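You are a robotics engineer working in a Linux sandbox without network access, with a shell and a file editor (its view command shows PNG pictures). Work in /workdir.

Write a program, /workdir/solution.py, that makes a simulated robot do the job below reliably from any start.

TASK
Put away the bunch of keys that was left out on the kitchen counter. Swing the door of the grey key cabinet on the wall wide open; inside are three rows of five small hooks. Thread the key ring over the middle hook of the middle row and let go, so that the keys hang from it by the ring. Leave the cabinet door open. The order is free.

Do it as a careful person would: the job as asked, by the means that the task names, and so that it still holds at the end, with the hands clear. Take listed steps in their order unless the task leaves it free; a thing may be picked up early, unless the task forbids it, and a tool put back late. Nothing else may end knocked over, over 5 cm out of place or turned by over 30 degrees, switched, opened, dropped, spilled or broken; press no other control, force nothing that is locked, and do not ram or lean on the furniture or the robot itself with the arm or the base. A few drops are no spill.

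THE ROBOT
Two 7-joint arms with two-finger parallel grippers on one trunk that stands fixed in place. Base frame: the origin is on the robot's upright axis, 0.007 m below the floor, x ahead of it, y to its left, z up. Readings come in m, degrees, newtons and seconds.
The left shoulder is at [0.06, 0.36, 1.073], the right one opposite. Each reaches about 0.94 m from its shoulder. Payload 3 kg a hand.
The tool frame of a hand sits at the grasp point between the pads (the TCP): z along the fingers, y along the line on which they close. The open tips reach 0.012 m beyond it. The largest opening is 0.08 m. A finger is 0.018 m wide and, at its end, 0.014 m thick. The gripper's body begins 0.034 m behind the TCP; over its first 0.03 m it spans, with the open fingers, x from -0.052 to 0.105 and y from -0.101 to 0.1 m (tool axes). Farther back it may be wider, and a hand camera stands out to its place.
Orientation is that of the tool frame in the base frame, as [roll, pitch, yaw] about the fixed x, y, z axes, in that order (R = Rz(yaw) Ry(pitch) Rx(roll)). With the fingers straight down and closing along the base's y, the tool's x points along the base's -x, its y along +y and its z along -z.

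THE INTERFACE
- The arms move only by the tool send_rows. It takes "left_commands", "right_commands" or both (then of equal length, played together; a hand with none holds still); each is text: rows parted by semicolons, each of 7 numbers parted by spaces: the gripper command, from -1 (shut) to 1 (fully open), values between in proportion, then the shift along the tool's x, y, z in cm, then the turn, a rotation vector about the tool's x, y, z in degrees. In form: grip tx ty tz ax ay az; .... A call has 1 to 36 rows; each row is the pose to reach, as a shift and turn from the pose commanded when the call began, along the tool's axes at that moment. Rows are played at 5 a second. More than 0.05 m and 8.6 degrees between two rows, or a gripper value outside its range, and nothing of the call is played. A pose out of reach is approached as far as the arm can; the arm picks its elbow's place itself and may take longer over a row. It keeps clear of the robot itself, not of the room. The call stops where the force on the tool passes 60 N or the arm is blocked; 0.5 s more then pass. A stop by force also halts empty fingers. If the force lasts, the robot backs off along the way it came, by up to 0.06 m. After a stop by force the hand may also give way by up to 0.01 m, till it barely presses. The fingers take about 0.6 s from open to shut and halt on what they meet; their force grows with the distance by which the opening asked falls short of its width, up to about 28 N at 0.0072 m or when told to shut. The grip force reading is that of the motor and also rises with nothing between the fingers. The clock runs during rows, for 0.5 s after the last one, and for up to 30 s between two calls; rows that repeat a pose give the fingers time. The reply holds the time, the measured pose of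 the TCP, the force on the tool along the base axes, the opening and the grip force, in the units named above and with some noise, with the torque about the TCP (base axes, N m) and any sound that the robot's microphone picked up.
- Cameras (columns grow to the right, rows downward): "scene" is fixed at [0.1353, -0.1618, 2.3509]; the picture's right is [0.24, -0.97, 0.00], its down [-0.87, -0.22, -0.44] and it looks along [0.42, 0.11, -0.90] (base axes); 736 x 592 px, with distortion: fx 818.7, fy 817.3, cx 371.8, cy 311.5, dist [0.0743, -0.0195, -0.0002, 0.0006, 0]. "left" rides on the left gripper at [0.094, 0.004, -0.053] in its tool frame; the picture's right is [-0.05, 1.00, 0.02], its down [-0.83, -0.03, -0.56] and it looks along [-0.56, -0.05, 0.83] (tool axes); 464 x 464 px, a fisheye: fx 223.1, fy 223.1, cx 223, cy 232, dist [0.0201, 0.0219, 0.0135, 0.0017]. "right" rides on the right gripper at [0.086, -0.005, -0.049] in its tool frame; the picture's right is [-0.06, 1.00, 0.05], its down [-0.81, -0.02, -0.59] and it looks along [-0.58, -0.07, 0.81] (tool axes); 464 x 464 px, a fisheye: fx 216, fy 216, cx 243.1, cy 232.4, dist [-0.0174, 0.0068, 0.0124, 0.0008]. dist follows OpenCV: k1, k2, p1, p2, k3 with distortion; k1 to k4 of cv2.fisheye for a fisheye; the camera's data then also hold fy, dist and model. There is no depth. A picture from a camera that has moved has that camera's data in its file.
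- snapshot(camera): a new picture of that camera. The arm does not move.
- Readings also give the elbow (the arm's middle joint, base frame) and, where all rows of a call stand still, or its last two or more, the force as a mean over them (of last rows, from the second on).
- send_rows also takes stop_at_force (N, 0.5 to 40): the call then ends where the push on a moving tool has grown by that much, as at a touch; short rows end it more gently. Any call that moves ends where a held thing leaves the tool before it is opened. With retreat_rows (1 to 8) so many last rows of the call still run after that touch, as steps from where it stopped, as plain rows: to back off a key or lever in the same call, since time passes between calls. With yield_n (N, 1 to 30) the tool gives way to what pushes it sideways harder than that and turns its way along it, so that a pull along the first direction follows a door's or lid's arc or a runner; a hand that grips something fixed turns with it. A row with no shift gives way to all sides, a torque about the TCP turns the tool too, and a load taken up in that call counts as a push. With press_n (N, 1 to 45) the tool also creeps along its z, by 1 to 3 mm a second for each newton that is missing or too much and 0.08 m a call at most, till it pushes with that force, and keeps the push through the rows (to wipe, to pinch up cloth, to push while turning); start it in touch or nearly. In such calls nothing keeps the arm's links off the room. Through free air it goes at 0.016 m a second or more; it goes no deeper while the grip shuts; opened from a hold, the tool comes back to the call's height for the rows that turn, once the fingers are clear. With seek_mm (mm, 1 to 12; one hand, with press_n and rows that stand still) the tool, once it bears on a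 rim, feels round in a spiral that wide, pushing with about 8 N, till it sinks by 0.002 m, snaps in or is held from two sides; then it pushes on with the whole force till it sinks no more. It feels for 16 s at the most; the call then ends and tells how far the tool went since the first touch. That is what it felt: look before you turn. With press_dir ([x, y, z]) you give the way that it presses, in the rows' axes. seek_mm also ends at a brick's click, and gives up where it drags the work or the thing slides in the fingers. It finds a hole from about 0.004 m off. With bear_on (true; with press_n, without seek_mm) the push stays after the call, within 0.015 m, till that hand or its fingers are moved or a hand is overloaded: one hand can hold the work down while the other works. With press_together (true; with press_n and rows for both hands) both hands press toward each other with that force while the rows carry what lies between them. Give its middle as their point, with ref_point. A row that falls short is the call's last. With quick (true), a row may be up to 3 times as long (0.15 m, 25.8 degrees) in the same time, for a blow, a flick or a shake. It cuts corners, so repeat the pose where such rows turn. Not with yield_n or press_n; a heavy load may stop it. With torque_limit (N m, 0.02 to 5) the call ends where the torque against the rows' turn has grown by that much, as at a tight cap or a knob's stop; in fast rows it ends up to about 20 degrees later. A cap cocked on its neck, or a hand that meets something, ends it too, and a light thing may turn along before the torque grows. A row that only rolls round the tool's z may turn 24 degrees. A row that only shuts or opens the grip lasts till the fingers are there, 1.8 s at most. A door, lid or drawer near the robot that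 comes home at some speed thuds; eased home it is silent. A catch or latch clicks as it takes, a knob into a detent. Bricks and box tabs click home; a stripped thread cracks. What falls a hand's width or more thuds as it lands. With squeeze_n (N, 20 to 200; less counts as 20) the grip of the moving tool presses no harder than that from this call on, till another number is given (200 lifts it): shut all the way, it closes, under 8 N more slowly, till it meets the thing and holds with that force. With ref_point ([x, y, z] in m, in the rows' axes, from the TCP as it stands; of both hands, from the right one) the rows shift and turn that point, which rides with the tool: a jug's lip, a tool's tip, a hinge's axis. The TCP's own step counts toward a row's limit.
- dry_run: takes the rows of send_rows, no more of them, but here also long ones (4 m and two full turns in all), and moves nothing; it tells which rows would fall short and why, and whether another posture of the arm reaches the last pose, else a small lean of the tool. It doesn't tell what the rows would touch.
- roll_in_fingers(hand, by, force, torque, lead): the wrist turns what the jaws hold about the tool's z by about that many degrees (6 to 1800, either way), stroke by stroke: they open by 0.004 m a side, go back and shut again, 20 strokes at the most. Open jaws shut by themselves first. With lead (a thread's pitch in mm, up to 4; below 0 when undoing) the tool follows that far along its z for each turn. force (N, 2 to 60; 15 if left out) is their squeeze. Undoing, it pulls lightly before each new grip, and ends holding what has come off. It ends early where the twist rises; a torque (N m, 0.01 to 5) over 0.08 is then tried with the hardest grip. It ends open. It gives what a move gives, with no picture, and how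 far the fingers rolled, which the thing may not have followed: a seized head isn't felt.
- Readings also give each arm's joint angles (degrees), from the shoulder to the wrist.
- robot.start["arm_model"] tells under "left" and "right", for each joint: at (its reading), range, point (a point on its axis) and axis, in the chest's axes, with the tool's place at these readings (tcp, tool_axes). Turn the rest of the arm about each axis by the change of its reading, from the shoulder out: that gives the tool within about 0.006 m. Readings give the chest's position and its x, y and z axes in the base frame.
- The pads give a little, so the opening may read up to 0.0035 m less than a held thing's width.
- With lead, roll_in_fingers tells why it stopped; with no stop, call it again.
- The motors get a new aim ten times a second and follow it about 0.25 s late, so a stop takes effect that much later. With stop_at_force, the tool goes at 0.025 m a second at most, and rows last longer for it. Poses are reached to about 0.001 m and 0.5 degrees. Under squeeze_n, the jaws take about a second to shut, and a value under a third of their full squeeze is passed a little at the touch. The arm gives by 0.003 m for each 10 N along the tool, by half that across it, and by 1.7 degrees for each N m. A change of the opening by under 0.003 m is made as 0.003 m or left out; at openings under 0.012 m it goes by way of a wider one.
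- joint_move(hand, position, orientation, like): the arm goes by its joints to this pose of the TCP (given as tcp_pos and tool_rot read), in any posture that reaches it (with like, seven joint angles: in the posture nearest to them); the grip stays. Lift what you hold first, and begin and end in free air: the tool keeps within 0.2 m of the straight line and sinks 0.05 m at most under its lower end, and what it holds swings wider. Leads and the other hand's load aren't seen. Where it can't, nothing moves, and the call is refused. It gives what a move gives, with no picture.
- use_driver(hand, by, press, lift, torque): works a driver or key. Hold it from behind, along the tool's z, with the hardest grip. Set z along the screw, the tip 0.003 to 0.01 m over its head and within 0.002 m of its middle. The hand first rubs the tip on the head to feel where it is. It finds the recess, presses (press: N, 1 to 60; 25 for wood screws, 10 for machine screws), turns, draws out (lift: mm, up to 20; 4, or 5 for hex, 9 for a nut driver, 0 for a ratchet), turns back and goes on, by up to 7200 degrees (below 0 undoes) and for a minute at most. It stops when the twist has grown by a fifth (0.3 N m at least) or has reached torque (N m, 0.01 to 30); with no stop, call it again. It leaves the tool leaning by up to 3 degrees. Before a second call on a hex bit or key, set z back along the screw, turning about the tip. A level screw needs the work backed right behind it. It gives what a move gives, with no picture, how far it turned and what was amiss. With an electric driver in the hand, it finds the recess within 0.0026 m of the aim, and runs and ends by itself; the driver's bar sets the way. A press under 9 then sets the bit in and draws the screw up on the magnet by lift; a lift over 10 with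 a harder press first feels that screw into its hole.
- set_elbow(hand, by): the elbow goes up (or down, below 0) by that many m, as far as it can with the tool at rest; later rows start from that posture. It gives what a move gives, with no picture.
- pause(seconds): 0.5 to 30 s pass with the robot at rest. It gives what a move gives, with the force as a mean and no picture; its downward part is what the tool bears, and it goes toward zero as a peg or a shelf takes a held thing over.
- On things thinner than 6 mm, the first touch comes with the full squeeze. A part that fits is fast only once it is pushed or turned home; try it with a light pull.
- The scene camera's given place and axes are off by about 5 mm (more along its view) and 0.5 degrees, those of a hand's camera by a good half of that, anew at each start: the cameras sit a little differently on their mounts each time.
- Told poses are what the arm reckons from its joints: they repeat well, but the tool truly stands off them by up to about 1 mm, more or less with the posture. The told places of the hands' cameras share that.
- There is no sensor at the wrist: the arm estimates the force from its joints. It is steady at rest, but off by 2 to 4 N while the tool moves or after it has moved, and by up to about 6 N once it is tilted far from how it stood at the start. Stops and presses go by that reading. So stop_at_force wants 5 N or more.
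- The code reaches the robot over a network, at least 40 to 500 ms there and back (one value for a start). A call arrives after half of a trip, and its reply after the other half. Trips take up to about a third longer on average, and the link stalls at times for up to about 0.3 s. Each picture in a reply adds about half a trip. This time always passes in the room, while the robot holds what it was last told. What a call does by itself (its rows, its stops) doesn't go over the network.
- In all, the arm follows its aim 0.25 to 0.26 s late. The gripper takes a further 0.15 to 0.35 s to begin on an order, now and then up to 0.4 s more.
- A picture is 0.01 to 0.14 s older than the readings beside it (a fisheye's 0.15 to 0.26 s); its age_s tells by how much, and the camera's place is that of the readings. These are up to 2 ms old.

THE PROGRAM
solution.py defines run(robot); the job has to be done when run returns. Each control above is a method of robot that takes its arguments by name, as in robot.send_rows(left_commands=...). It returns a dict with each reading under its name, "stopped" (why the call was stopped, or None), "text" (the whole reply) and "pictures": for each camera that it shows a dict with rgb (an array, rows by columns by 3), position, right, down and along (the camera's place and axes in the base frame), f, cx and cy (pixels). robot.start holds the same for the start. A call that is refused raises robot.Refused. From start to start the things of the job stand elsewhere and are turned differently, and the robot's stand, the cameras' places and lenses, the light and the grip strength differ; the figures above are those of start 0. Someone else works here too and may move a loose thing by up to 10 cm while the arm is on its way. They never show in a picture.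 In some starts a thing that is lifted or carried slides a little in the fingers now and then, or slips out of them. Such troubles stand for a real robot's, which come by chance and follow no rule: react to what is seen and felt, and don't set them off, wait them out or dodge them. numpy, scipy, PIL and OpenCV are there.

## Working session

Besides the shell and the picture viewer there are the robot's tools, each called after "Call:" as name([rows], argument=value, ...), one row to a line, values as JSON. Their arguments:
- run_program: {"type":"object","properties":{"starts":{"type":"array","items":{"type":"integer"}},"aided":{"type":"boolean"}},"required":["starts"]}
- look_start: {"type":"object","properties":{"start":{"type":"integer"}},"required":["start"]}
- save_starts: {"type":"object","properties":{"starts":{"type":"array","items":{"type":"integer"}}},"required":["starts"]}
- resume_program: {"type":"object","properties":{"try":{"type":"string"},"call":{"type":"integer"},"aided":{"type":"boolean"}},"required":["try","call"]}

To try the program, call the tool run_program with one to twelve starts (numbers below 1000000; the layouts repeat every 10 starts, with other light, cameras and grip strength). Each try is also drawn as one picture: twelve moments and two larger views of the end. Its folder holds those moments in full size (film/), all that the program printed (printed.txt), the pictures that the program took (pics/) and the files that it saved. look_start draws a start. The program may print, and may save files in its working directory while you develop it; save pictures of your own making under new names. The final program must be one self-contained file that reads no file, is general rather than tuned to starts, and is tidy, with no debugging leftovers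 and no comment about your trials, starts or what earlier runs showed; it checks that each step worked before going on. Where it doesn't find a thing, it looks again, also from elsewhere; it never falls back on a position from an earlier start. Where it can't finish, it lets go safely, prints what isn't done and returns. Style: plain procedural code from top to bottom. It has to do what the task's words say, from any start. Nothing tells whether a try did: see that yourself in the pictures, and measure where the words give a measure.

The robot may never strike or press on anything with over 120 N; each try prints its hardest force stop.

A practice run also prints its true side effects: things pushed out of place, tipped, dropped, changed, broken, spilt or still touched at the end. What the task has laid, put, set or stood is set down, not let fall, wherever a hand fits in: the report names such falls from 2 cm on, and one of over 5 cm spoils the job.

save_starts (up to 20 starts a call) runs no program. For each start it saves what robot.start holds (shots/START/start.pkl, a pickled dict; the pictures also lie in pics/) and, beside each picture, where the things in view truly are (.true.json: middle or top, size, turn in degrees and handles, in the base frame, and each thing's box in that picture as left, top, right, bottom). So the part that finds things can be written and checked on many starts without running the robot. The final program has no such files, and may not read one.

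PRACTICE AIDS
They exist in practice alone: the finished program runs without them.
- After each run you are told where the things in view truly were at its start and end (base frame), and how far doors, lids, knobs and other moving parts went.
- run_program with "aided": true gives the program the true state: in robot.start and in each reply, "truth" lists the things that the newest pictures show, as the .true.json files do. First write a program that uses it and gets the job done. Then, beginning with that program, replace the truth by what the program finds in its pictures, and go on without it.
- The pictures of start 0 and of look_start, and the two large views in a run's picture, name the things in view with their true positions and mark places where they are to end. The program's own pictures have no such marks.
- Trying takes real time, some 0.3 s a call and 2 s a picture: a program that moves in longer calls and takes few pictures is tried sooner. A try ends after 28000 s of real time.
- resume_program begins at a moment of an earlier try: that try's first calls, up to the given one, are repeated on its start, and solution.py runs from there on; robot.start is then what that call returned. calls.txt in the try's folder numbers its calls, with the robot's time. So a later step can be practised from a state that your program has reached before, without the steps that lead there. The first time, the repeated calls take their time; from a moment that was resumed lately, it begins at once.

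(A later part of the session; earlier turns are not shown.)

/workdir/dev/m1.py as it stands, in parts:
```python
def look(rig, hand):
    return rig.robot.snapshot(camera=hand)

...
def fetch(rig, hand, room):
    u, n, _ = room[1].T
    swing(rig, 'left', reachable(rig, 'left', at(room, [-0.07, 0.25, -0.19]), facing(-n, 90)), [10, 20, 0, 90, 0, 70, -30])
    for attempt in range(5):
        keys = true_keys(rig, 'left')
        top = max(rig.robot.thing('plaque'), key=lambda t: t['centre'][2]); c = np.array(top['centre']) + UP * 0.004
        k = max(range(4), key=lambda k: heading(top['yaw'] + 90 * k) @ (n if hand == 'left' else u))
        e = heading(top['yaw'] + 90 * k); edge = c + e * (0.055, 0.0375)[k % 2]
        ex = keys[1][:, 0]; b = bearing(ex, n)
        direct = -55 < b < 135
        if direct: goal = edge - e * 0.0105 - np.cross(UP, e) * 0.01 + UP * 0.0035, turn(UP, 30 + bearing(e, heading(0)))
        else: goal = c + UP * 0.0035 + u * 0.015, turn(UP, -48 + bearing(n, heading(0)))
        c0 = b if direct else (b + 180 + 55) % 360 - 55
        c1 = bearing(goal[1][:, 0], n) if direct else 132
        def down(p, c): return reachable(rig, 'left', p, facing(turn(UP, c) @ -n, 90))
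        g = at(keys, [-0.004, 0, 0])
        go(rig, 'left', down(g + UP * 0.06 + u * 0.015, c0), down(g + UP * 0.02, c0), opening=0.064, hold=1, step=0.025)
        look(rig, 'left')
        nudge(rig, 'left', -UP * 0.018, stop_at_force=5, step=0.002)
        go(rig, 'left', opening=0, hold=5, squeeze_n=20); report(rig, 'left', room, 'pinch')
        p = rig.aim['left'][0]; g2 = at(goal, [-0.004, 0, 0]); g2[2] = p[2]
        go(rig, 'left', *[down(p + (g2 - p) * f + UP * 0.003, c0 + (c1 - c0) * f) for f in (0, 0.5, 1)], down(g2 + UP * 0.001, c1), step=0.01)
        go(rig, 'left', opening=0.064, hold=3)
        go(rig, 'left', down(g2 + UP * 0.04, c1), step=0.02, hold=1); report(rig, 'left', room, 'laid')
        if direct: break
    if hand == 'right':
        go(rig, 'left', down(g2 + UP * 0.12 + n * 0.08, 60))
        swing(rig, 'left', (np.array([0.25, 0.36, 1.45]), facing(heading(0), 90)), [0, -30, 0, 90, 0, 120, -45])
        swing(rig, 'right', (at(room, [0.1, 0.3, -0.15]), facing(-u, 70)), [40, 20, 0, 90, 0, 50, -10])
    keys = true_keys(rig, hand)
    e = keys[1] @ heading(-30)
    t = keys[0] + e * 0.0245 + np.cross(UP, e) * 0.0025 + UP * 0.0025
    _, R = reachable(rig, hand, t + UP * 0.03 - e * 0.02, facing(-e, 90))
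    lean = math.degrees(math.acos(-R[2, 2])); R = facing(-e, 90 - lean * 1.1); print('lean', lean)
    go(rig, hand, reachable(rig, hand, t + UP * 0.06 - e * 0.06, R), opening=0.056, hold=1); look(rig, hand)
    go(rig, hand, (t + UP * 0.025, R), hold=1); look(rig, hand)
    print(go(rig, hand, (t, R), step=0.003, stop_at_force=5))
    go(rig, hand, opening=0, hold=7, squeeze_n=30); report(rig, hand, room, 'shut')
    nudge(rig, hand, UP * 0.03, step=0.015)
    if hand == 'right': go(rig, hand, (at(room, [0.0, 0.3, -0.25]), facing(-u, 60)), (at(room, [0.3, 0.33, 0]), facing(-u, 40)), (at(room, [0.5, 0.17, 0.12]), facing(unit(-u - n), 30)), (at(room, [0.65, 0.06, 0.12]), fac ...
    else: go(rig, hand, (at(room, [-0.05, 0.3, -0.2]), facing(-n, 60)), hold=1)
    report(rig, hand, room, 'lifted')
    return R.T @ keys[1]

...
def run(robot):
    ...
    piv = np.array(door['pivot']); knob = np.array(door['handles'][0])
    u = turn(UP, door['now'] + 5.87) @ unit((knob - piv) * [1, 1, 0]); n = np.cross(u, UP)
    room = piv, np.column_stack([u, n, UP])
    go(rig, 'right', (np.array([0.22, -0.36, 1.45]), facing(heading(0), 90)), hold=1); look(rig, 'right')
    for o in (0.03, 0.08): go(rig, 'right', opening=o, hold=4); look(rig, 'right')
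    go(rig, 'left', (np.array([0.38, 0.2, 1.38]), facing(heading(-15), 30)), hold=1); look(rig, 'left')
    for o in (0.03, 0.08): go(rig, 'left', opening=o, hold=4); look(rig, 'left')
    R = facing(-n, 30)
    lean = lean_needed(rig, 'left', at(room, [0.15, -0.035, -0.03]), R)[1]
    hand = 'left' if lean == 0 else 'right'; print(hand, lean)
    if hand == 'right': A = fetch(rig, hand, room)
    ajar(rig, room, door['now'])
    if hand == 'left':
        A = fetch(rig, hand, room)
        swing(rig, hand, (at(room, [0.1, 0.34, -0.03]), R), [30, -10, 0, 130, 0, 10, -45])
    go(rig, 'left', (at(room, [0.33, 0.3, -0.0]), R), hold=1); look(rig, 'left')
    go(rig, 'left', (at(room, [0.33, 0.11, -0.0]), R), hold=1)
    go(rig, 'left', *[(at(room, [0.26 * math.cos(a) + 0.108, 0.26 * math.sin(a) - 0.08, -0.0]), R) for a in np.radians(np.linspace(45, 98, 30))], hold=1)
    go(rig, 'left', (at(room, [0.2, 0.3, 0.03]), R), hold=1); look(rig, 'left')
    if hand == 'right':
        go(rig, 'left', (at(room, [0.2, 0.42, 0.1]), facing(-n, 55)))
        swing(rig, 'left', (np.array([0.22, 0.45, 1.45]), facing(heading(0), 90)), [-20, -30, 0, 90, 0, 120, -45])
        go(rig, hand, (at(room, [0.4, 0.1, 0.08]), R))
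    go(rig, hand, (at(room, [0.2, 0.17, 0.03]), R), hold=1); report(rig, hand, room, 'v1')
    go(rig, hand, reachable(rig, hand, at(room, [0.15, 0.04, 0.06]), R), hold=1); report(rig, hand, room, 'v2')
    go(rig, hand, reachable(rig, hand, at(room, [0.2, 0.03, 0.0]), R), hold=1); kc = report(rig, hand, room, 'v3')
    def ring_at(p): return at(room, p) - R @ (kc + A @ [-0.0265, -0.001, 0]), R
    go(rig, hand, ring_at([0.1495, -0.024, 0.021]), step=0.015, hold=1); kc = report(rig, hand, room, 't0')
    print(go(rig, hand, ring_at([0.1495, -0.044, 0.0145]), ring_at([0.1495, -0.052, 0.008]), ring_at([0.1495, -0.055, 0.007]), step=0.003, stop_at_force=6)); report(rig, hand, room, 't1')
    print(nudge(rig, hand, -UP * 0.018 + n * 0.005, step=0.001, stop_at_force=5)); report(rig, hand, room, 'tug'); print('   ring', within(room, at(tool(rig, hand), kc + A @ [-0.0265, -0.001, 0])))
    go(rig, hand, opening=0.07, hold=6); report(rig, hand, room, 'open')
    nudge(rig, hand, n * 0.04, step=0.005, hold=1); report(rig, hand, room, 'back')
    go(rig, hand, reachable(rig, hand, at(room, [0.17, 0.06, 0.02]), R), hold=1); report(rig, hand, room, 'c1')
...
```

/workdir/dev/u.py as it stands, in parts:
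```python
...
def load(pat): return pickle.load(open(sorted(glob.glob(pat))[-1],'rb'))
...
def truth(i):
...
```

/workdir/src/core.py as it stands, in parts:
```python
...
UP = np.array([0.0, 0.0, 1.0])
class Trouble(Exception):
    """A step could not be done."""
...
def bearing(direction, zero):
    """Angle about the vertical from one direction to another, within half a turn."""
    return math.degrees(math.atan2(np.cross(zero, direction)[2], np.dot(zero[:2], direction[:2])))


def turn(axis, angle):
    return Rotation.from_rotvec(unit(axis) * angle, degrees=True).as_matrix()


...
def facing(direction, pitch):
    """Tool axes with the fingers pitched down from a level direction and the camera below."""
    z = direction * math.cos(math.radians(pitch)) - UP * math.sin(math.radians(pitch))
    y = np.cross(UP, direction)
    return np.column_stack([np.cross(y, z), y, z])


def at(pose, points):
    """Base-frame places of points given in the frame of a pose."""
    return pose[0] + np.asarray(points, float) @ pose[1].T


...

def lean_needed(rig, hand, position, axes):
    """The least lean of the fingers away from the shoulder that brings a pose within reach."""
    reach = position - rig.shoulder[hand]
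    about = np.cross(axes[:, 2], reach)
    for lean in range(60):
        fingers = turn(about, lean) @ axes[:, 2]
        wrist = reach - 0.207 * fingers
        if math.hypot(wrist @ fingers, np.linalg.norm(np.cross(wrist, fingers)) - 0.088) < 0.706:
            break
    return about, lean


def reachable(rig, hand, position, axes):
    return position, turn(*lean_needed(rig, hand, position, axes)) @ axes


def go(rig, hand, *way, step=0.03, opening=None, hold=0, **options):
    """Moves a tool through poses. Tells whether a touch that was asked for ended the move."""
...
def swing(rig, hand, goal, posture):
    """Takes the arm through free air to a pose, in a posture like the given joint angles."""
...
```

View /workdir/runs/021_start9/film.png

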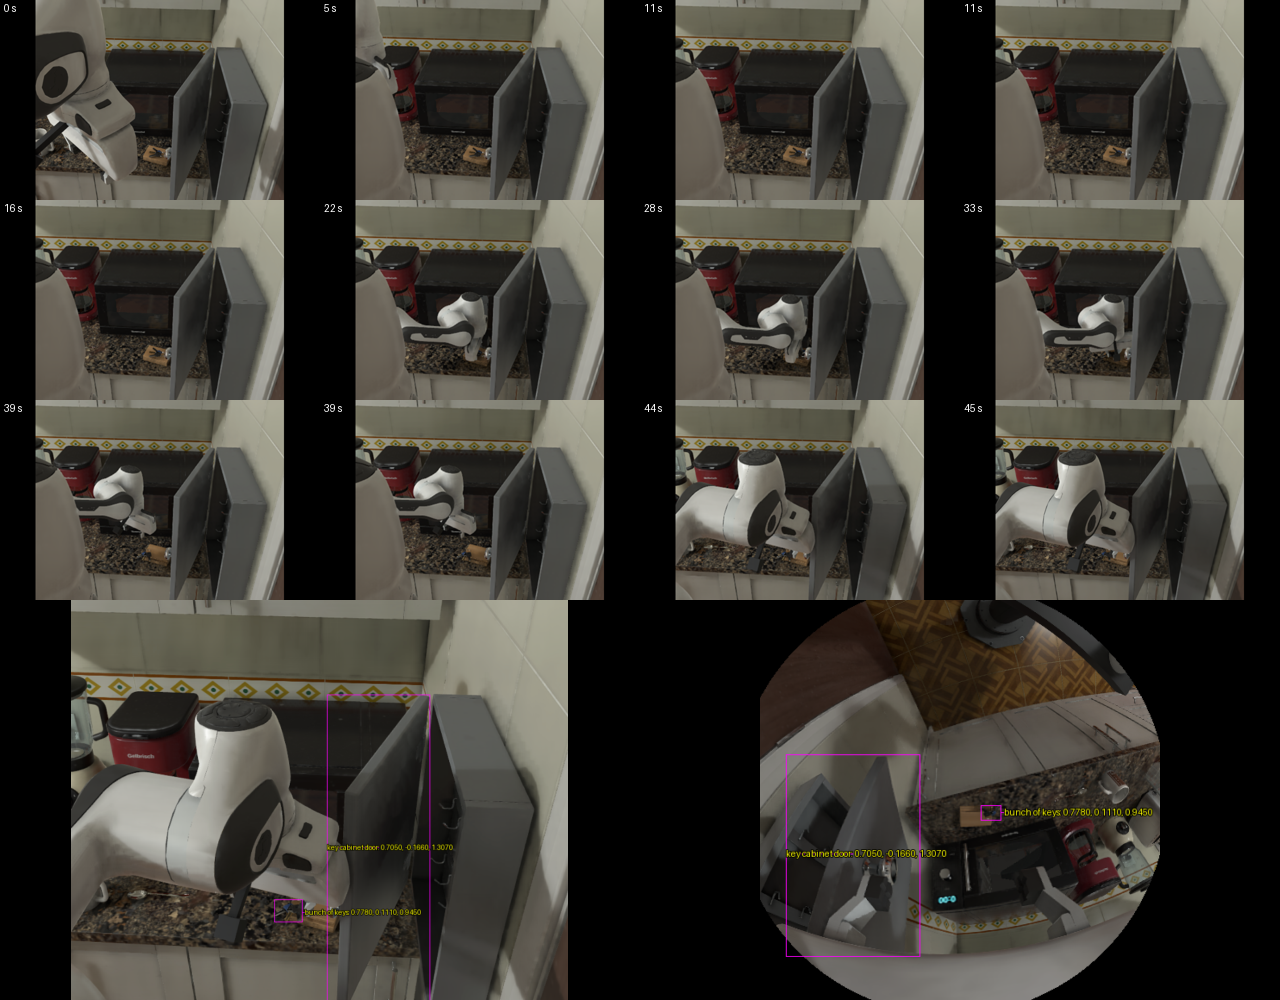

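```bash
cd /workdir && cat > dev/audit.py <<'E'
exec(open('/workdir/dev/u.py').read())
import re
def links(model,q):
    R,t,P,A=np.eye(3),np.zeros(3),[],[]
    for angle,a0,point,axis in zip(q,model['at'],np.array(model['point']),np.array(model['axis'])):
        P.append(R@point+t); A.append(R@axis); Q=turn(axis,angle-a0); R,t=R@Q,R@(point-Q@point)+t
    tcp=R@model['tcp']+t; T=R@np.array(model['tool_axes']).T
    s=[('elbow',P[3]+A[3]*d,.06) for d in (-.06,0,.06)]+[('upper',P[1]+A[2]*d,.06) for d in (.12,.2)]
    s+=[('fore',P[4]+A[4]*z-A[5]*y,r) for y,z,r in [(0,-.3,.058),(0,-.22,.055),(.052,-.18,.04),(.08,-.14,.03),(.088,-.09,.03),(.082,0,.052),(0,0,.052)]]
    s+=[('wrist',P[6]+A[6]*z,.047) for z in (-.035,.02,.07)]
    s+=[('hand',tcp+T@[x,y,z],.02) for x in (-.03,.015) for y in (-.08,0,.08) for z in (-.054,-.085)]+[('cam',tcp+T@[.105,0,-.065],.022)]
    return s,tcp
def box(p,lo,hi): return np.linalg.norm(np.maximum(np.maximum(np.array(lo)-p,p-np.array(hi)),0))
def audit(run,lim=0.06,show=True):
    i=int(run.split('start')[1]); T=truth(i%10); piv,u,n=T['piv'],T['u'],T['n']; M=np.column_stack([u,n,UP])
    rd=load(f'/workdir/runs/{run}/snap001*')['read']; mod=rd['arm_model']; q={h:np.array(mod[h]['at']) for h in mod}; a=T['now']; out=[]
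    for line in open(f'/workdir/runs/{run}/log.txt'):
        m=re.match(r'(\d+) (\w+) (\S*) (left|right) t .* o (\S+) (\S+) q (\[.*?\])',line)
        if not m: continue
        k,name,where,h,o,f,q1=m.groups(); q1=np.array(eval(q1)); best={}
        tcp=(links(mod[h],q1)[1]+[0,0,1.073]-piv)@M
        pulling='ajar' in where and float(f)>10
        for fr in np.linspace(0,1,15 if name=='joint_move' else 2)[1:]:
            for tag,p,r in links(mod[h],q[h]+(q1-q[h])*fr)[0]:
                p=p+[0,0,1.073]-piv; w=p@M; d=p@(turn(UP,-a)@M)
                for ob,dist in dict(door=min(box(d,(0,-.012,-.18),(.3,0,.18)),np.linalg.norm(d-[.253,.026,-.036])-.018),cab=box(w,(0,-.09,-.18),(.3,-.012,.18)),wall=w[1]+.08,micro=box(w,(-.6,-.04,-.39),(-.231,.44,-.1)),counter=box(w,(-.7,-.1,-1.3),(-.045,2,-.39)),coffee=box(w,(-.6,.46,-.39),(-.2,1.2,-.05)),cup=box(w,(-.7,-.1,.17),(-.27,2,1))).items():
                    if ob=='door' and pulling: continue
                    if dist-r<best.get(ob,(9,))[0]: best[ob]=(round(dist-r,3),tag)
        if pulling: a=math.degrees(math.atan2(tcp[1],tcp[0]))-5.9
        elif a>45 and h=='left' and tcp[0]<.09 and tcp[1]<.22 and tcp[2]>-.08: a=101
        q[h]=q1
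        near={o:(float(v[0]),v[1]) for o,v in best.items() if v[0]<(lim*1.7 if name=='joint_move' else lim)}
        out.append((k,name,where,h,near))
        if near and show: print(k,name[:5],where,h,np.round(tcp,2),near)
    return out
if __name__=='__main__':
    for r in sys.argv[1:]: print(r); audit(r)
E
python3 - <<'E'
s=open('/workdir/src/core.py').read()
a=s.index("def lean_needed"); b=s.index("def go(")
s=s[:a]+'''def in_reach(rig, hand, position, axes):
    """Whether the arm reaches a pose with its elbow still a little bent."""
    fingers = axes[:, 2]
    wrist = position - 0.207 * fingers - rig.shoulder[hand]
    return math.hypot(wrist @ fingers, np.linalg.norm(np.cross(wrist, fingers)) - 0.088) < 0.712


def from_above(rig, hand, position, camera_side):
    """A pose with level jaws and the fingers as nearly straight down as the arm's reach allows."""
    for lean in sorted(range(-45, 46), key=abs):
        axes = facing(-camera_side, 90 + lean)
        if in_reach(rig, hand, position, axes):
            return position, axes
    raise Trouble(f"the keys are out of the {hand} arm's reach")


'''+s[b:]
open('/workdir/src/core.py','w').write(s)
s=open('/workdir/dev/m1.py').read()
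s=s.replace("reachable(rig, 'left', at(room, [-0.07, 0.25, -0.19]), facing(-n, 90))","from_above(rig, 'left', at(room, [-0.07, 0.25, -0.19]), n)")
s=s.replace("edge = c + e * (0.055, 0.0375)[k % 2]","edge = c + e * (0.055, 0.0375)[k % 2] + np.cross(e, UP) * (0, 0.0175)[k % 2]")
s=s.replace("reachable(rig, 'left', p, facing(turn(UP, c) @ -n, 90))","from_above(rig, 'left', p, turn(UP, c) @ n)")
s=s.replace("go(rig, 'left', down(g + UP * 0.06 + u * 0.015, c0),","go(rig, 'left', down(g + UP * 0.06 + u * 0.015, (c0 + bearing(rig.aim['left'][1][:, 0], n)) / 2), down(g + UP * 0.06 + u * 0.015, c0),")
s=s.replace("swing(rig, 'right', (at(room, [0.1, 0.3, -0.15]), facing(-u, 70)), [40, 20, 0, 90, 0, 50, -10])","go(rig, 'right', (at(room, [0.42, 0.38, 0.08]), facing(-u, 70))); swing(rig, 'right', (at(room, [0.03, 0.36, -0.2]), facing(-u, 75)), [60, 25, -25, 90, 15, 50, -10])")
a=s.index("    _, R = reachable"); b=s.index("    go(rig, hand, (t + UP * 0.025")
s=s[:a]+"""    _, R = from_above(rig, hand, t + UP * 0.025, e); print('lean', math.degrees(math.acos(-R[2, 2])))
    go(rig, hand, from_above(rig, hand, t + UP * 0.08 - e * 0.04, e), opening=0.056, hold=1); look(rig, hand)
"""+s[b:]
s=s.replace("reachable(rig, hand, at(room","(at(room")
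s=s.replace("""    lean = lean_needed(rig, 'left', at(room, [0.15, -0.035, -0.03]), R)[1]
    hand = 'left' if lean == 0 else 'right'; print(hand, lean)""","""    hand = 'left' if in_reach(rig, 'left', at(room, [0.15, -0.05, -0.03]), R) else 'right'; print(hand)""")
s=s.replace("(at(room, [0.3, 0.33, 0]), facing(-u, 40))","(at(room, [0.3, 0.36, 0]), facing(-u, 40))").replace("[0.5, 0.17, 0.12]","[0.52, 0.2, 0.12]")
a=s.index("        swing(rig, hand, (at(room, [0.1, 0.34"); b=s.index("    if hand == 'right':\n        go(rig, 'left', (at(room, [0.2, 0.42")
s=s[:a]+"""        go(rig, hand, (at(room, [0.05, 0.32, -0.08]), facing(-n, 50)))
    R4 = facing(-n, 45)
    go(rig, 'left', (at(room, [0.33, 0.3, -0.06]), R4), hold=1); look(rig, 'left')
    go(rig, 'left', (at(room, [0.33, 0.13, -0.06]), R4), hold=1)
    go(rig, 'left', *[(at(room, [0.26 * math.cos(a) + 0.108, 0.26 * math.sin(a) - 0.06, -0.06]), R4) for a in np.radians(np.linspace(45, 98, 30))], hold=1)
    go(rig, 'left', (at(room, [0.2, 0.27, 0.03]), R4), hold=1); look(rig, 'left')
"""+s[b:]
open('/workdir/dev/m1.py','w').write(s)
E
cat src/core.py dev/m1.py dev/proxy.py > solution.py; python3 dev/audit.py 021_start9 021_start8
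```

```text
021_start9
13 joint fetch left [-0.08  0.26 -0.19] {'wall': (0.096, 'fore'), 'micro': (0.032, 'fore')}
15 send_ fetch left [-0.11  0.16 -0.35] {'wall': (0.022, 'fore'), 'micro': (-0.018, 'fore'), 'counter': (0.058, 'wrist')}
17 send_ fetch left [-0.1   0.16 -0.36] {'wall': (0.024, 'fore'), 'micro': (-0.016, 'fore'), 'counter': (0.051, 'wrist')}
18 send_ fetch left [-0.11  0.16 -0.35] {'wall': (0.024, 'fore'), 'micro': (-0.016, 'fore'), 'counter': (0.053, 'wrist')}
20 send_ fetch left [-0.09  0.17 -0.35] {'wall': (0.022, 'fore'), 'micro': (-0.017, 'fore'), 'counter': (0.054, 'wrist')}
21 send_ fetch left [-0.09  0.17 -0.35] {'wall': (0.022, 'fore'), 'micro': (-0.017, 'fore'), 'counter': (0.054, 'wrist')}
22 send_ fetch left [-0.09  0.18 -0.31] {'wall': (0.027, 'fore'), 'micro': (-0.029, 'fore')}
24 send_ fetch left [-0.09  0.26 -0.24] {'micro': (-0.032, 'fore')}
25 joint fetch left [0.14 0.74 0.14] {'micro': (0.004, 'fore'), 'coffee': (0.017, 'hand'), 'cup': (-0.058, 'fore')}
26 joint fetch right [0.26 0.2  0.01] {'door': (-0.007, 'hand'), 'cab': (0.097, 'hand')}
021_start8
13 joint ajar left [0.13 0.22 0.04] {'door': (0.018, 'fore'), 'cab': (0.097, 'fore')}
15 send_ ajar left [ 0.22  0.14 -0.03] {'door': (-0.058, 'fore'), 'cab': (0.019, 'fore')}
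17 send_ ajar left [ 0.23  0.11 -0.04] {'door': (-0.06, 'fore'), 'cab': (-0.015, 'fore'), 'wall': (0.053, 'fore')}
18 send_ ajar left [ 0.23  0.11 -0.04] {'cab': (-0.015, 'fore'), 'wall': (0.053, 'fore')}
20 send_ ajar left [ 0.14  0.21 -0.04] {'door': (-0.002, 'wrist')}
21 send_ ajar left [ 0.09  0.25 -0.04] {'door': (0.054, 'wrist')}
25 joint fetch left [-0.07  0.25 -0.19] {'door': (0.055, 'fore'), 'micro': (-0.01, 'fore'), 'counter': (0.079, 'upper')}
27 send_ fetch left [-0.11  0.13 -0.33] {'door': (0.047, 'fore'), 'wall': (0.045, 'fore'), 'micro': (-0.004, 'fore'), 'counter': (0.002, 'fore')}
29 send_ fetch left [-0.1   0.14 -0.36] {'door': (0.047, 'fore'), 'wall': (0.054, 'fore'), 'micro': (0.002, 'fore'), 'counter': (-0.031, 'fore')}
30 send_ fetch left [-0.1   0.14 -0.36] {'door': (0.047, 'fore'), 'wall': (0.054, 'fore'), 'micro': (0.002, 'fore'), 'counter': (-0.031, 'fore')}
32 send_ fetch left [-0.11  0.19 -0.36] {'micro': (-0.01, 'fore'), 'counter': (-0.037, 'fore')}
33 send_ fetch left [-0.11  0.19 -0.36] {'micro': (-0.01, 'fore'), 'counter': (-0.037, 'fore')}
34 send_ fetch left [-0.11  0.19 -0.32] {'micro': (-0.013, 'fore'), 'counter': (0.027, 'fore')}
37 send_ fetch left [-0.11  0.15 -0.3 ] {'door': (0.056, 'fore'), 'wall': (0.052, 'fore'), 'micro': (-0.014, 'fore'), 'counter': (0.052, 'fore')}
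39 send_ fetch left [-0.1   0.22 -0.34] {'micro': (0.005, 'fore'), 'counter': (-0.009, 'fore')}
41 send_ fetch left [-0.1   0.21 -0.36] {'micro': (0.013, 'fore'), 'counter': (-0.049, 'fore')}
42 send_ fetch left [-0.1   0.21 -0.36] {'micro': (0.013, 'fore'), 'counter': (-0.049, 'fore')}
44 send_ fetch left [-0.1   0.21 -0.33] {'micro': (0.0, 'fore'), 'counter': (0.001, 'fore')}
45 send_ fetch left [-0.05  0.31 -0.2 ] {'micro': (0.038, 'fore')}
48 send_  left [ 0.33  0.3  -0.  ] {'door': (0.059, 'fore')}
50 send_  left [ 0.33  0.11 -0.  ] {'door': (0.039, 'hand'), 'cab': (-0.004, 'fore'), 'wall': (0.058, 'fore')}
51 send_  left [0.07 0.18 0.  ] {'door': (-0.009, 'fore')}
54 send_  left [0.2  0.17 0.03] {'cab': (0.051, 'fore')}
56 send_  left [0.14 0.04 0.06] {'door': (0.046, 'hand'), 'cab': (-0.058, 'fore'), 'wall': (-0.009, 'fore')}
58 send_  left [0.2  0.03 0.  ] {'cab': (-0.058, 'fore'), 'wall': (-0.013, 'fore')}
60 send_  left [ 0.17  0.   -0.01] {'cab': (-0.058, 'fore'), 'wall': (-0.039, 'fore')}
62 send_  left [ 0.16 -0.03 -0.04] {'door': (0.046, 'hand'), 'cab': (-0.058, 'fore'), 'wall': (-0.063, 'fore')}
64 send_  left [ 0.17 -0.03 -0.03] {'door': (0.055, 'hand'), 'cab': (-0.058, 'fore'), 'wall': (-0.063, 'fore')}
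66 send_  left [ 0.17 -0.03 -0.03] {'door': (0.055, 'hand'), 'cab': (-0.058, 'fore'), 'wall': (-0.063, 'fore')}
68 send_  left [ 0.17  0.01 -0.03] {'cab': (-0.058, 'fore'), 'wall': (-0.028, 'fore')}
70 send_  left [0.17 0.06 0.02] {'cab': (-0.057, 'fore'), 'wall': (0.011, 'fore')}
```

Call:
run_program(starts=[9,13,7], aided=true)

```text
start 9: the program ran to its end; ended at 140 s after 80 calls; force stops 0; side effects: none; picture: runs/022_start9/film.png
truly, at the start (base frame, m): key cabinet door middle [0.706, -0.168, 1.307], turned to 20.4 degrees (shut 0.0, open 105.0); bunch of keys middle [0.818, 0.085, 0.945], turned 118.0 degrees; middle third key hook top [0.768, -0.248, 1.316], turned -139.0 degrees
truly, at the end (base frame, m): key cabinet door middle [0.764, 0.019, 1.307], turned to 101.7 degrees (shut 0.0, open 105.0); bunch of keys middle [0.769, -0.249, 1.284], turned 92.0 degrees; middle third key hook top [0.768, -0.248, 1.316], turned -139.0 degrees
truly, parts that move: key cabinet door turns from 0 (shut) to 105 (open) degrees: 20.4 at the start, 20.4 to 101.7 on the way, 101.7 at the end; microwave door turns from 0 (shut) to 100 (open) degrees: 0 at the start, 0 to 0 on the way, 0 at the end; microwave time dial turns from 0 (shut) to 330 (open) degrees: -0 at the start, -0 to -0 on the way, -0 at the end; microwave turntable turns from 0 (shut) to 90 (open) degrees: 0 at the start, 0 to 0 on the way, 0 at the end; coffee machine switch turns from -7 (shut) to 7 (open) degrees: -7 at the start, -7 to -7 on the way, -7 at the end; microwave start button slides from 0 (shut) to 2 (open) mm: -0 at the start, -0 to -0 on the way, -0 at the end; right counter cupboard door turns from 0 (shut) to 94 (open) degrees: 0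 at the start, 0 to 0 on the way, 0 at the end; microwave stop button slides from 0 (shut) to 2 (open) mm: -0 at the start, -0 to -0 on the way, -0 at the end
right
pinch 28.4 o 0.0433 in tool [15.   0.2  7.6] room [-110.7  173.  -362. ] 1 err [-0.2  0.1  0.1] [0. 0. 0.] F [1.7, -1.4, -2.5]
laid 36.9 o 0.0644 in tool [51.3 13.2 72.5] room [ -44.8  194.9 -386. ] 0 err [-0.1 -0.6 -0.3] [-0.1  0.2  0.3] F [1.4, -2.4, -2.6]
lean 0.0
True
shut 58.7 o 0.0355 in tool [-26.8   1.6   8.6] room [ -46.3  193.6 -386. ] 0 err [-0.7 -0.9  0. ] [-0.   0.1 -0. ] F [-0.4, 1.1, 2.0]
lifted 69.1 o 0.0355 in tool [-25.8   2.4   9.1] room [648.8  40.1 138. ] 60 err [-1.5 -0.1  0.2] [ 0.   0.  -0.1] F [-2.0, 0.8, 1.2]
v1 117.1 o 0.0355 in tool [-26.1   2.    8.9] room [198.1 148.7  48. ] 60 err [ 0.3 -0.5 -0.2] [ 0.   0.  -0.1] F [-3.5, -0.1, 0.8]
v2 119.4 o 0.0355 in tool [-25.3   2.3   8.7] room [148.6  18.7  77. ] 60 err [ 0.1 -1.4 -0.6] [ 0.   0.  -0.1] F [-3.7, 2.6, -0.6]
v3 121.4 o 0.0355 in tool [-25.5   1.5   8.9] room [199.7   9.   17. ] 60 err [-0.5 -1.2 -0.6] [ 0.   0.  -0.1] F [-4.9, 2.3, 0.3]
t0 123.2 o 0.0355 in tool [-25.8   2.4   9.3] room [163.5 -13.4   1. ] 60 err [-0.5 -0.5 -0.6] [-0.1 -0.2 -0.1] F [-4.1, 2.6, -0.2]
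False
t1 126.9 o 0.0355 in tool [-25.8   1.6   9.1] room [165.1 -44.  -13. ] 61 err [-0.2 -0.7 -0.7] [-0.1 -0.1 -0.1] F [-4.9, 2.4, 0.2]
True
tug 129.5 o 0.0351 in tool [-25.4   2.3   5.7] room [164.7 -39.  -15. ] 68 err [0. 0. 0.] [0. 0. 0.] F [-4.1, 2.4, 0.8]
   ring [ 0.1506 -0.0536  0.003 ]
open 132.2 o 0.0702 in tool [-26.9  20.4  23.2] room [146.6 -56.3 -22. ] 87 err [ 0.9 -1.   0.4] [ 0.  0. -0.] F [-3.7, 2.2, 1.4]
back 135.2 o 0.0702 in tool [-46.5  17.7  59.3] room [149.4 -56.5 -23. ] 87 err [ 0.3 -0.4  0.4] [ 0.  0. -0.] F [-4.0, 1.8, -0.1]
c1 137.0 o 0.0702 in tool [-20.9  20.8 121.6] room [149.4 -56.5 -23. ] 87 err [ 0.8 -0.5  0.6] [-0.2 -0.4  0.2] F [-4.0, 3.0, 1.0]
c2 139.5 o 0.0702 in tool [-82.   70.8 247.7] room [149.4 -56.5 -23. ] 87 err [ 0.9 -0.8  1.4] [-0.1 -0.3  0.2] F [-3.0, 1.3, 0.4]
cpu 0

start 13: the program ran to its end; ended at 96 s after 58 calls; force stops 0; side effects: none; picture: runs/022_start13/film.png
truly, at the start (base frame, m): key cabinet door middle [0.699, -0.066, 1.294], turned to 19.4 degrees (shut 0.0, open 105.0); bunch of keys middle [0.659, 0.288, 0.931], turned -64.0 degrees
truly, at the end (base frame, m): key cabinet door middle [0.672, 0.008, 1.294], turned to 49.8 degrees (shut 0.0, open 105.0); bunch of keys middle [0.642, 0.332, 0.931], turned 152.0 degrees; middle third key hook top [0.772, -0.132, 1.303], turned -129.0 degrees
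truly, parts that move: key cabinet door turns from 0 (shut) to 105 (open) degrees: 19.4 at the start, 19.3 to 49.8 on the way, 49.8 at the end; microwave door turns from 0 (shut) to 100 (open) degrees: 0 at the start, 0 to 0 on the way, -0 at the end; microwave time dial turns from 0 (shut) to 330 (open) degrees: -0 at the start, -0 to -0 on the way, -0 at the end; microwave stop button slides from 0 (shut) to 2 (open) mm: -0 at the start, -0 to -0 on the way, -0 at the end; microwave start button slides from 0 (shut) to 2 (open) mm: -0 at the start, -0 to -0 on the way, -0 at the end; microwave turntable turns from 0 (shut) to 90 (open) degrees: 0 at the start, 0 to 0 on the way, 0 at the end; coffee machine switch turns from -7 (shut) to 7 (open) degrees: -7 at the start, -7 to -7 on the way, -7 at the end; right counter cupboard door turns from 0 (shut) to 94 (open) degrees: 0 at the start, 0 to 0 on the way, 0 at the end
left
pinch 49.3 o 0.0496 in tool [-2.9  0.7  9.5] room [-109.   294.1 -363. ] 0 err [-0.1 -0.1  0.2] [0. 0. 0.] F [-0.7, 1.4, 1.1]
laid 58.5 o 0.0636 in tool [-2.6  0.2 48.5] room [ -94.1  295.2 -363. ] 0 err [-0.6  0.3 -0.8] [-0.1 -0.1  0.1] F [0.9, 1.1, -1.2]
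pinch 70.9 o 0.0496 in tool [ 4.6 -0.2  9.2] room [ -94.3  296.6 -363. ] 0 err [-1.1  0.6  0.3] [0. 0. 0.] F [0.5, 0.3, 0.1]
laid 77.5 o 0.0636 in tool [ 4.3 -0.6 48.4] room [-132.9  334.8 -363. ] 0 err [-1.4 -1.  -0.5] [ 0.4 -0.1 -0.3] F [-1.6, -2.3, -2.1]
lean 0.0
True
shut 87.3 o 0.0 in tool [-24.    4.8  25.7] room [-132.9  334.8 -363. ] 0 err [ 0.  -0.5  0.5] [-0.3  0.1  0.2] F [-5.6, -5.4, 0.9]
lifted 91.0 o 0.0 in tool [111.8  81.5 124.5] room [-132.9  334.8 -363. ] 0 err [3.8 2.7 1.9] [-0.3 -0.1  1.2] F [-0.8, 0.1, -0.2]
TROUBLE the left hand fell short of its goal
cpu 0

start 7: the program ran to its end; ended at 64 s after 32 calls; force stops 0; side effects: house keys is still touched; picture: runs/022_start7/film.png
truly, at the start (base frame, m): key cabinet door middle [0.695, -0.189, 1.305], turned to 0.0 degrees (shut 0.0, open 105.0); bunch of keys middle [0.767, 0.076, 0.943], turned 134.0 degrees; middle third key hook top [0.73, -0.222, 1.314], turned -134.0 degrees
truly, at the end (base frame, m): key cabinet door middle [0.644, -0.073, 1.305], turned to 49.8 degrees (shut 0.0, open 105.0); bunch of keys middle [0.733, 0.116, 0.943], turned 179.0 degrees; middle third key hook top [0.73, -0.222, 1.314], turned -134.0 degrees; blank pine plaque middle [0.766, 0.078, 0.935], turned -37.0 degrees; blank pine plaque middle [0.765, 0.078, 0.927], turned -37.0 degrees; blank pine plaque middle [0.765, 0.078, 0.919], turned 143.0 degrees; microwave stop button middle [0.933, 0.109, 0.965], slid to -0.0 (shut 0.0, open 0.002); microwave door middle [0.785, 0.277, 1.066], turned to 0.0 degrees (shut 0.0, open 100.0); microwave start button middle [0.965, 0.079, 0.965], slid to -0.0 (shut 0.0, open 0.002); microwave time dial middle [0.943, 0.088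, 1.072], turned to -0.0 degrees (shut 0.0, open 330.0); teaspoon middle [0.457, 0.37, 0.922], turned 169.0 degrees; right counter cupboard door middle [0.709, 0.115, 0.52], turned to 0.0 degrees (shut 0.0, open 94.0)
truly, parts that move: key cabinet door turns from 0 (shut) to 105 (open) degrees: 0 at the start, 0 to 49.8 on the way, 49.8 at the end; microwave door turns from 0 (shut) to 100 (open) degrees: 0 at the start, 0 to 0 on the way, 0 at the end; microwave time dial turns from 0 (shut) to 330 (open) degrees: -0 at the start, -0 to -0 on the way, -0 at the end; microwave stop button slides from 0 (shut) to 2 (open) mm: -0 at the start, -0 to -0 on the way, -0 at the end; microwave start button slides from 0 (shut) to 2 (open) mm: -0 at the start, -0 to -0 on the way, -0 at the end; microwave turntable turns from 0 (shut) to 90 (open) degrees: 0 at the start, 0 to 0 on the way, 0 at the end; right counter cupboard door turns from 0 (shut) to 94 (open) degrees: 0 at the start, 0 to 0 on the way, 0 at the end
left
pinch 60.6 o 0.0498 in tool [ 5.1 -0.1  9.4] room [ -91.4  124.4 -362. ] 0 err [-0.1 -0.1  0. ] [0. 0. 0.] F [-0.2, -1.7, 1.6]
TROUBLE the left hand was stopped in row 8 (left hand): the held thing left the tool; the commanded pose is now the measured one
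cpu 0
```

```bash
cd /workdir && sed -i "s/P\[4\]+A\[4\]\*z-A\[5\]\*y/P[4]+A[4]*z*np.sign(A[4]@(P[4]-P[3]))-A[5]*y*SIDE/; s/P\[1\]+A\[2\]\*d/P[1]+unit(P[2]-P[1])*d/; s/^import re/import re\nSIDE=1/" dev/audit.py && python3 -c "
import pickle
print(pickle.load(open('shots/0/start.pkl','rb'))['arm_model']['left'])"; python3 dev/audit.py 022_start9 022_start13; dev/lg 022_start13 15,99; dev/lg 022_start9 7,20
```

```text
{'at': [13.78, -16.22, 7.53, 88.68, 2.19, 107.39, 21.66], 'range': [[-164.0, 164.0], [-99.0, 99.0], [-164.0, 164.0], [6.0, 174.0], [-164.0, 164.0], [-33.0, 179.0], [-209.0, 119.0]], 'point': [[0.06, 0.36, 0.0], [0.06, 0.36, 0.0], [-0.0257, 0.381, 0.3034], [0.0479, 0.3518, 0.3263], [0.3644, 0.2227, 0.5197], [0.3644, 0.2227, 0.5197], [0.4462, 0.1902, 0.4127]], 'axis': [[0.0, 0.0, -1.0], [0.2382, 0.9712, 0.0], [0.2714, -0.0666, -0.9602], [0.3583, 0.9329, 0.0366], [-0.8868, 0.3524, -0.299], [0.3692, 0.9293, 0.0001], [-0.0001, 0.0, 1.0]], 'slides': [False, False, False, False, False, False, False], 'tcp': [0.4462, 0.1902, 0.3127], 'tool_axes': [[-1.0, 0.0002, -0.0001], [0.0002, 1.0, 0.0], [0.0001, 0.0, -1.0]]}
022_start9
13 joint fetch left [-0.07  0.25 -0.19] {'micro': (0.06, 'hand')}
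15 send_ fetch left [-0.11  0.16 -0.34] {'micro': (0.017, 'hand')}
17 send_ fetch left [-0.11  0.16 -0.36] {'micro': (0.017, 'hand'), 'counter': (0.047, 'wrist')}
18 send_ fetch left [-0.11  0.16 -0.36] {'micro': (0.017, 'hand'), 'counter': (0.047, 'wrist')}
20 send_ fetch left [-0.09  0.19 -0.35] {'counter': (0.057, 'wrist')}
21 send_ fetch left [-0.09  0.19 -0.35] {'counter': (0.057, 'wrist')}
24 send_ fetch left [-0.1   0.28 -0.24] {'micro': (0.047, 'hand')}
25 joint fetch left [0.14 0.74 0.14] {'micro': (0.025, 'hand'), 'coffee': (0.005, 'hand')}
27 joint fetch right [ 0.03  0.36 -0.19] {'door': (0.071, 'fore')}
29 send_ fetch right [-0.06  0.18 -0.31] {'door': (0.035, 'fore')}
31 send_ fetch right [-0.02  0.18 -0.35] {'door': (0.04, 'fore'), 'counter': (0.026, 'wrist')}
33 send_ fetch right [-0.02  0.18 -0.38] {'door': (0.039, 'fore'), 'counter': (-0.002, 'wrist')}
34 send_ fetch right [-0.02  0.18 -0.37] {'door': (0.039, 'fore'), 'counter': (0.009, 'wrist')}
36 send_ fetch right [-0.02  0.19 -0.34] {'door': (0.042, 'fore'), 'counter': (0.032, 'wrist')}
42 send_ ajar left [ 0.21  0.15 -0.03] {'door': (0.039, 'wrist')}
44 send_ ajar left [ 0.23  0.11 -0.03] {'door': (0.002, 'wrist')}
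47 send_ ajar left [ 0.14  0.21 -0.04] {'door': (0.001, 'wrist')}
54 send_  left [ 0.33  0.13 -0.06] {'door': (0.028, 'hand')}
55 send_  left [ 0.07  0.2  -0.06] {'door': (-0.001, 'hand')}
63 send_  right [0.15 0.05 0.06] {'door': (0.05, 'hand'), 'cab': (0.036, 'wrist')}
65 send_  right [ 0.2   0.02 -0.  ] {'cab': (0.013, 'wrist')}
67 send_  right [ 0.17  0.01 -0.02] {'door': (0.059, 'hand'), 'cab': (-0.002, 'wrist')}
69 send_  right [ 0.17 -0.02 -0.03] {'door': (0.058, 'hand'), 'cab': (-0.033, 'wrist'), 'wall': (0.035, 'wrist')}
71 send_  right [ 0.17 -0.02 -0.03] {'door': (0.056, 'hand'), 'cab': (-0.031, 'wrist'), 'wall': (0.037, 'wrist')}
73 send_  right [ 0.17 -0.02 -0.03] {'door': (0.056, 'hand'), 'cab': (-0.031, 'wrist'), 'wall': (0.037, 'wrist')}
75 send_  right [ 0.17  0.02 -0.03] {'cab': (0.009, 'wrist')}
77 send_  right [0.17 0.06 0.01] {'cab': (0.052, 'wrist')}
022_start13
15 send_ ajar left [ 0.22  0.15 -0.04] {'door': (0.032, 'wrist')}
17 send_ ajar left [ 0.23  0.11 -0.03] {'door': (0.002, 'wrist')}
20 send_ ajar left [ 0.14  0.21 -0.04] {'door': (-0.001, 'wrist')}
21 send_ ajar left [ 0.09  0.25 -0.03] {'door': (0.055, 'wrist')}
25 joint fetch left [-0.07  0.25 -0.19] {'door': (0.039, 'hand'), 'micro': (0.064, 'hand')}
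27 send_ fetch left [-0.11  0.29 -0.34] {'micro': (0.026, 'hand')}
29 send_ fetch left [-0.11  0.29 -0.35] {'micro': (0.027, 'hand'), 'counter': (0.054, 'wrist')}
30 send_ fetch left [-0.11  0.29 -0.35] {'micro': (0.027, 'hand'), 'counter': (0.054, 'wrist')}
32 send_ fetch left [-0.1   0.29 -0.35] {'micro': (0.04, 'hand'), 'counter': (0.059, 'wrist')}
33 send_ fetch left [-0.1   0.29 -0.35] {'micro': (0.039, 'hand'), 'counter': (0.059, 'wrist')}
34 send_ fetch left [-0.08  0.29 -0.32] {'micro': (0.052, 'hand')}
37 send_ fetch left [-0.09  0.29 -0.34] {'micro': (0.038, 'cam')}
39 send_ fetch left [-0.09  0.29 -0.35] {'micro': (0.037, 'cam'), 'counter': (0.057, 'wrist')}
40 send_ fetch left [-0.09  0.29 -0.35] {'micro': (0.036, 'cam'), 'counter': (0.059, 'wrist')}
42 send_ fetch left [-0.14  0.33 -0.35] {'micro': (-0.012, 'hand'), 'counter': (0.059, 'wrist')}
43 send_ fetch left [-0.14  0.33 -0.35] {'micro': (-0.012, 'hand'), 'counter': (0.059, 'wrist')}
44 send_ fetch left [-0.14  0.34 -0.32] {'micro': (-0.009, 'hand')}
47 send_ fetch left [-0.13  0.33 -0.28] {'micro': (-0.0, 'hand'), 'coffee': (0.027, 'cam')}
49 send_ fetch left [-0.14  0.36 -0.34] {'micro': (-0.004, 'hand'), 'coffee': (0.007, 'cam')}
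51 send_ fetch left [-0.14  0.36 -0.34] {'micro': (-0.005, 'hand'), 'coffee': (0.006, 'cam')}
52 send_ fetch left [-0.14  0.36 -0.34] {'micro': (-0.004, 'hand'), 'coffee': (0.007, 'cam')}
54 send_ fetch left [-0.13  0.36 -0.31] {'micro': (-0.002, 'hand'), 'coffee': (0.008, 'cam')}
25 joint_move fetch left t 40.8 p [0.6696,0.2308,1.1038]  o 0.08 0.0 q [16,12,-4,98,1,70,-27] 
27  fetch left t 43.8 p [0.6569,0.2904,0.9511]  o 0.0632 0.0 q [10,17,-3,114,1,49,-58] 
29  fetch left t 46.6 p [0.6572,0.2904,0.9403]  o 0.0632 0.0 q [10,18,-3,115,1,47,-58] stopped in row 9 (left hand): the force on the t
30  fetch left t 49.3 p [0.6571,0.2903,0.9405]  o 0.0496 17.7 q [10,18,-3,115,1,47,-58] 
32  fetch left t 55.5 p [0.6496,0.2743,0.941]  o 0.0496 18.8 q [29,18,-22,116,9,47,95] 
33  fetch left t 57.2 p [0.6496,0.2743,0.941]  o 0.0636 0.0 q [29,18,-22,116,9,47,96] 
34  fetch left t 58.5 p [0.6493,0.2745,0.9795]  o 0.0636 0.2 q [30,15,-22,115,7,52,97] 
37  fetch left t 65.5 p [0.6481,0.2731,0.9503]  o 0.0636 0.1 q [14,16,-6,116,3,48,-81] 
39  fetch left t 68.2 p [0.6495,0.2729,0.9399]  o 0.0636 0.1 q [14,17,-6,116,3,47,-81] stopped in row 9 (left hand): the force on the t
40  fetch left t 70.9 p [0.6484,0.2735,0.9402]  o 0.0496 17.3 q [14,17,-6,116,3,46,-81] 
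42  fetch left t 74.3 p [0.6463,0.3299,0.9416]  o 0.0496 16.8 q [17,16,-15,118,5,46,-29] 
43  fetch left t 76.2 p [0.6461,0.3301,0.9413]  o 0.0636 0.1 q [17,16,-15,118,5,46,-29] 
44  fetch left t 77.5 p [0.646,0.3302,0.9794]  o 0.0636 0.1 q [17,13,-15,117,4,51,-28] 
47  fetch left t 80.0 p [0.6474,0.3183,1.0139]  o 0.0556 0.0 q [15,10,-12,114,2,56,-56] 
49  fetch left t 81.7 p [0.6255,0.3494,0.9586]  o 0.0556 0.0 q [13,11,-12,123,2,46,-59] 
51  fetch left t 83.4 p [0.6251,0.3502,0.9562]  o 0.0556 0.1 q [13,11,-12,123,2,45,-59] stopped in row 3 (left hand): the force on the 
52  fetch left t 87.3 p [0.6251,0.3497,0.9567]  o 0.0 0.1 q [13,11,-12,123,2,46,-59] 
54  fetch left t 88.8 p [0.6235,0.3493,0.9823]  o 0.0 0.1 q [13,9,-12,121,3,51,-60] 
55  fetch left t 91.0 p [0.6216,0.2481,1.0959]  o 0.0 0.0 q [17,-7,-7,132,26,32,-47] 
57   left t 93.1 p [0.5464,0.1835,1.2179]  o 0.0 0.0 q [18,-26,0,137,24,33,-35] 
58   left t 96.0 p [0.3913,-0.0503,1.2431]  o 0.0 0.0 q [16,-32,34,137,17,27,2] 
13 joint_move fetch left t 19.8 p [0.7318,0.1259,1.1174]  o 0.08 0.0 q [19,30,0,69,0,81,-30] 
15  fetch left t 22.9 p [0.8194,0.0826,0.9645]  o 0.064 0.0 q [17,58,4,45,1,73,-43] 
17  fetch left t 25.8 p [0.8197,0.0823,0.954]  o 0.064 0.0 q [17,59,4,46,1,71,-43] stopped in row 9 (left hand): the force on the tool 
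18  fetch left t 28.4 p [0.8195,0.0824,0.9541]  o 0.0433 17.3 q [17,59,4,46,1,71,-43] 
20  fetch left t 33.5 p [0.7896,0.1022,0.9547]  o 0.0433 16.9 q [28,51,-14,59,11,71,69] 
21  fetch left t 35.6 p [0.7895,0.1021,0.9547]  o 0.0644 0.1 q [28,51,-14,59,11,71,69] 
22  fetch left t 36.9 p [0.7894,0.1018,0.9937]  o 0.0644 0.2 q [27,50,-14,55,11,76,70] 
24  fetch left t 39.4 p [0.7363,0.162,1.0735]  o 0.0644 0.0 q [23,29,-9,78,4,74,25] 
25 joint_move fetch left t 42.4 p [0.2498,0.3605,1.4498]  o 0.0644 0.0 q [-25,-44,8,96,7,128,-15] 
26  fetch right t 45.2 p [0.2779,-0.0986,1.3863]  o 0.0796 0.0 q [23,-46,14,116,12,89,-4] 
27 joint_move fetch right t 48.3 p [0.5844,0.1425,1.107]  o 0.0796 0.0 q [63,24,-23,86,11,56,-4] 
29  fetch right t 51.2 p [0.7617,0.0761,1.0042]  o 0.0558 0.1 q [39,57,-18,45,18,69,-18] 
31  fetch right t 53.1 p [0.7324,0.0485,0.9491]  o 0.0558 0.2 q [40,56,-18,51,15,74,-18] 
33  fetch right t 56.1 p [0.7335,0.0491,0.9295]  o 0.0558 0.1 q [40,58,-18,52,15,72,-18] stopped in row 9 (right hand): the force on th
```

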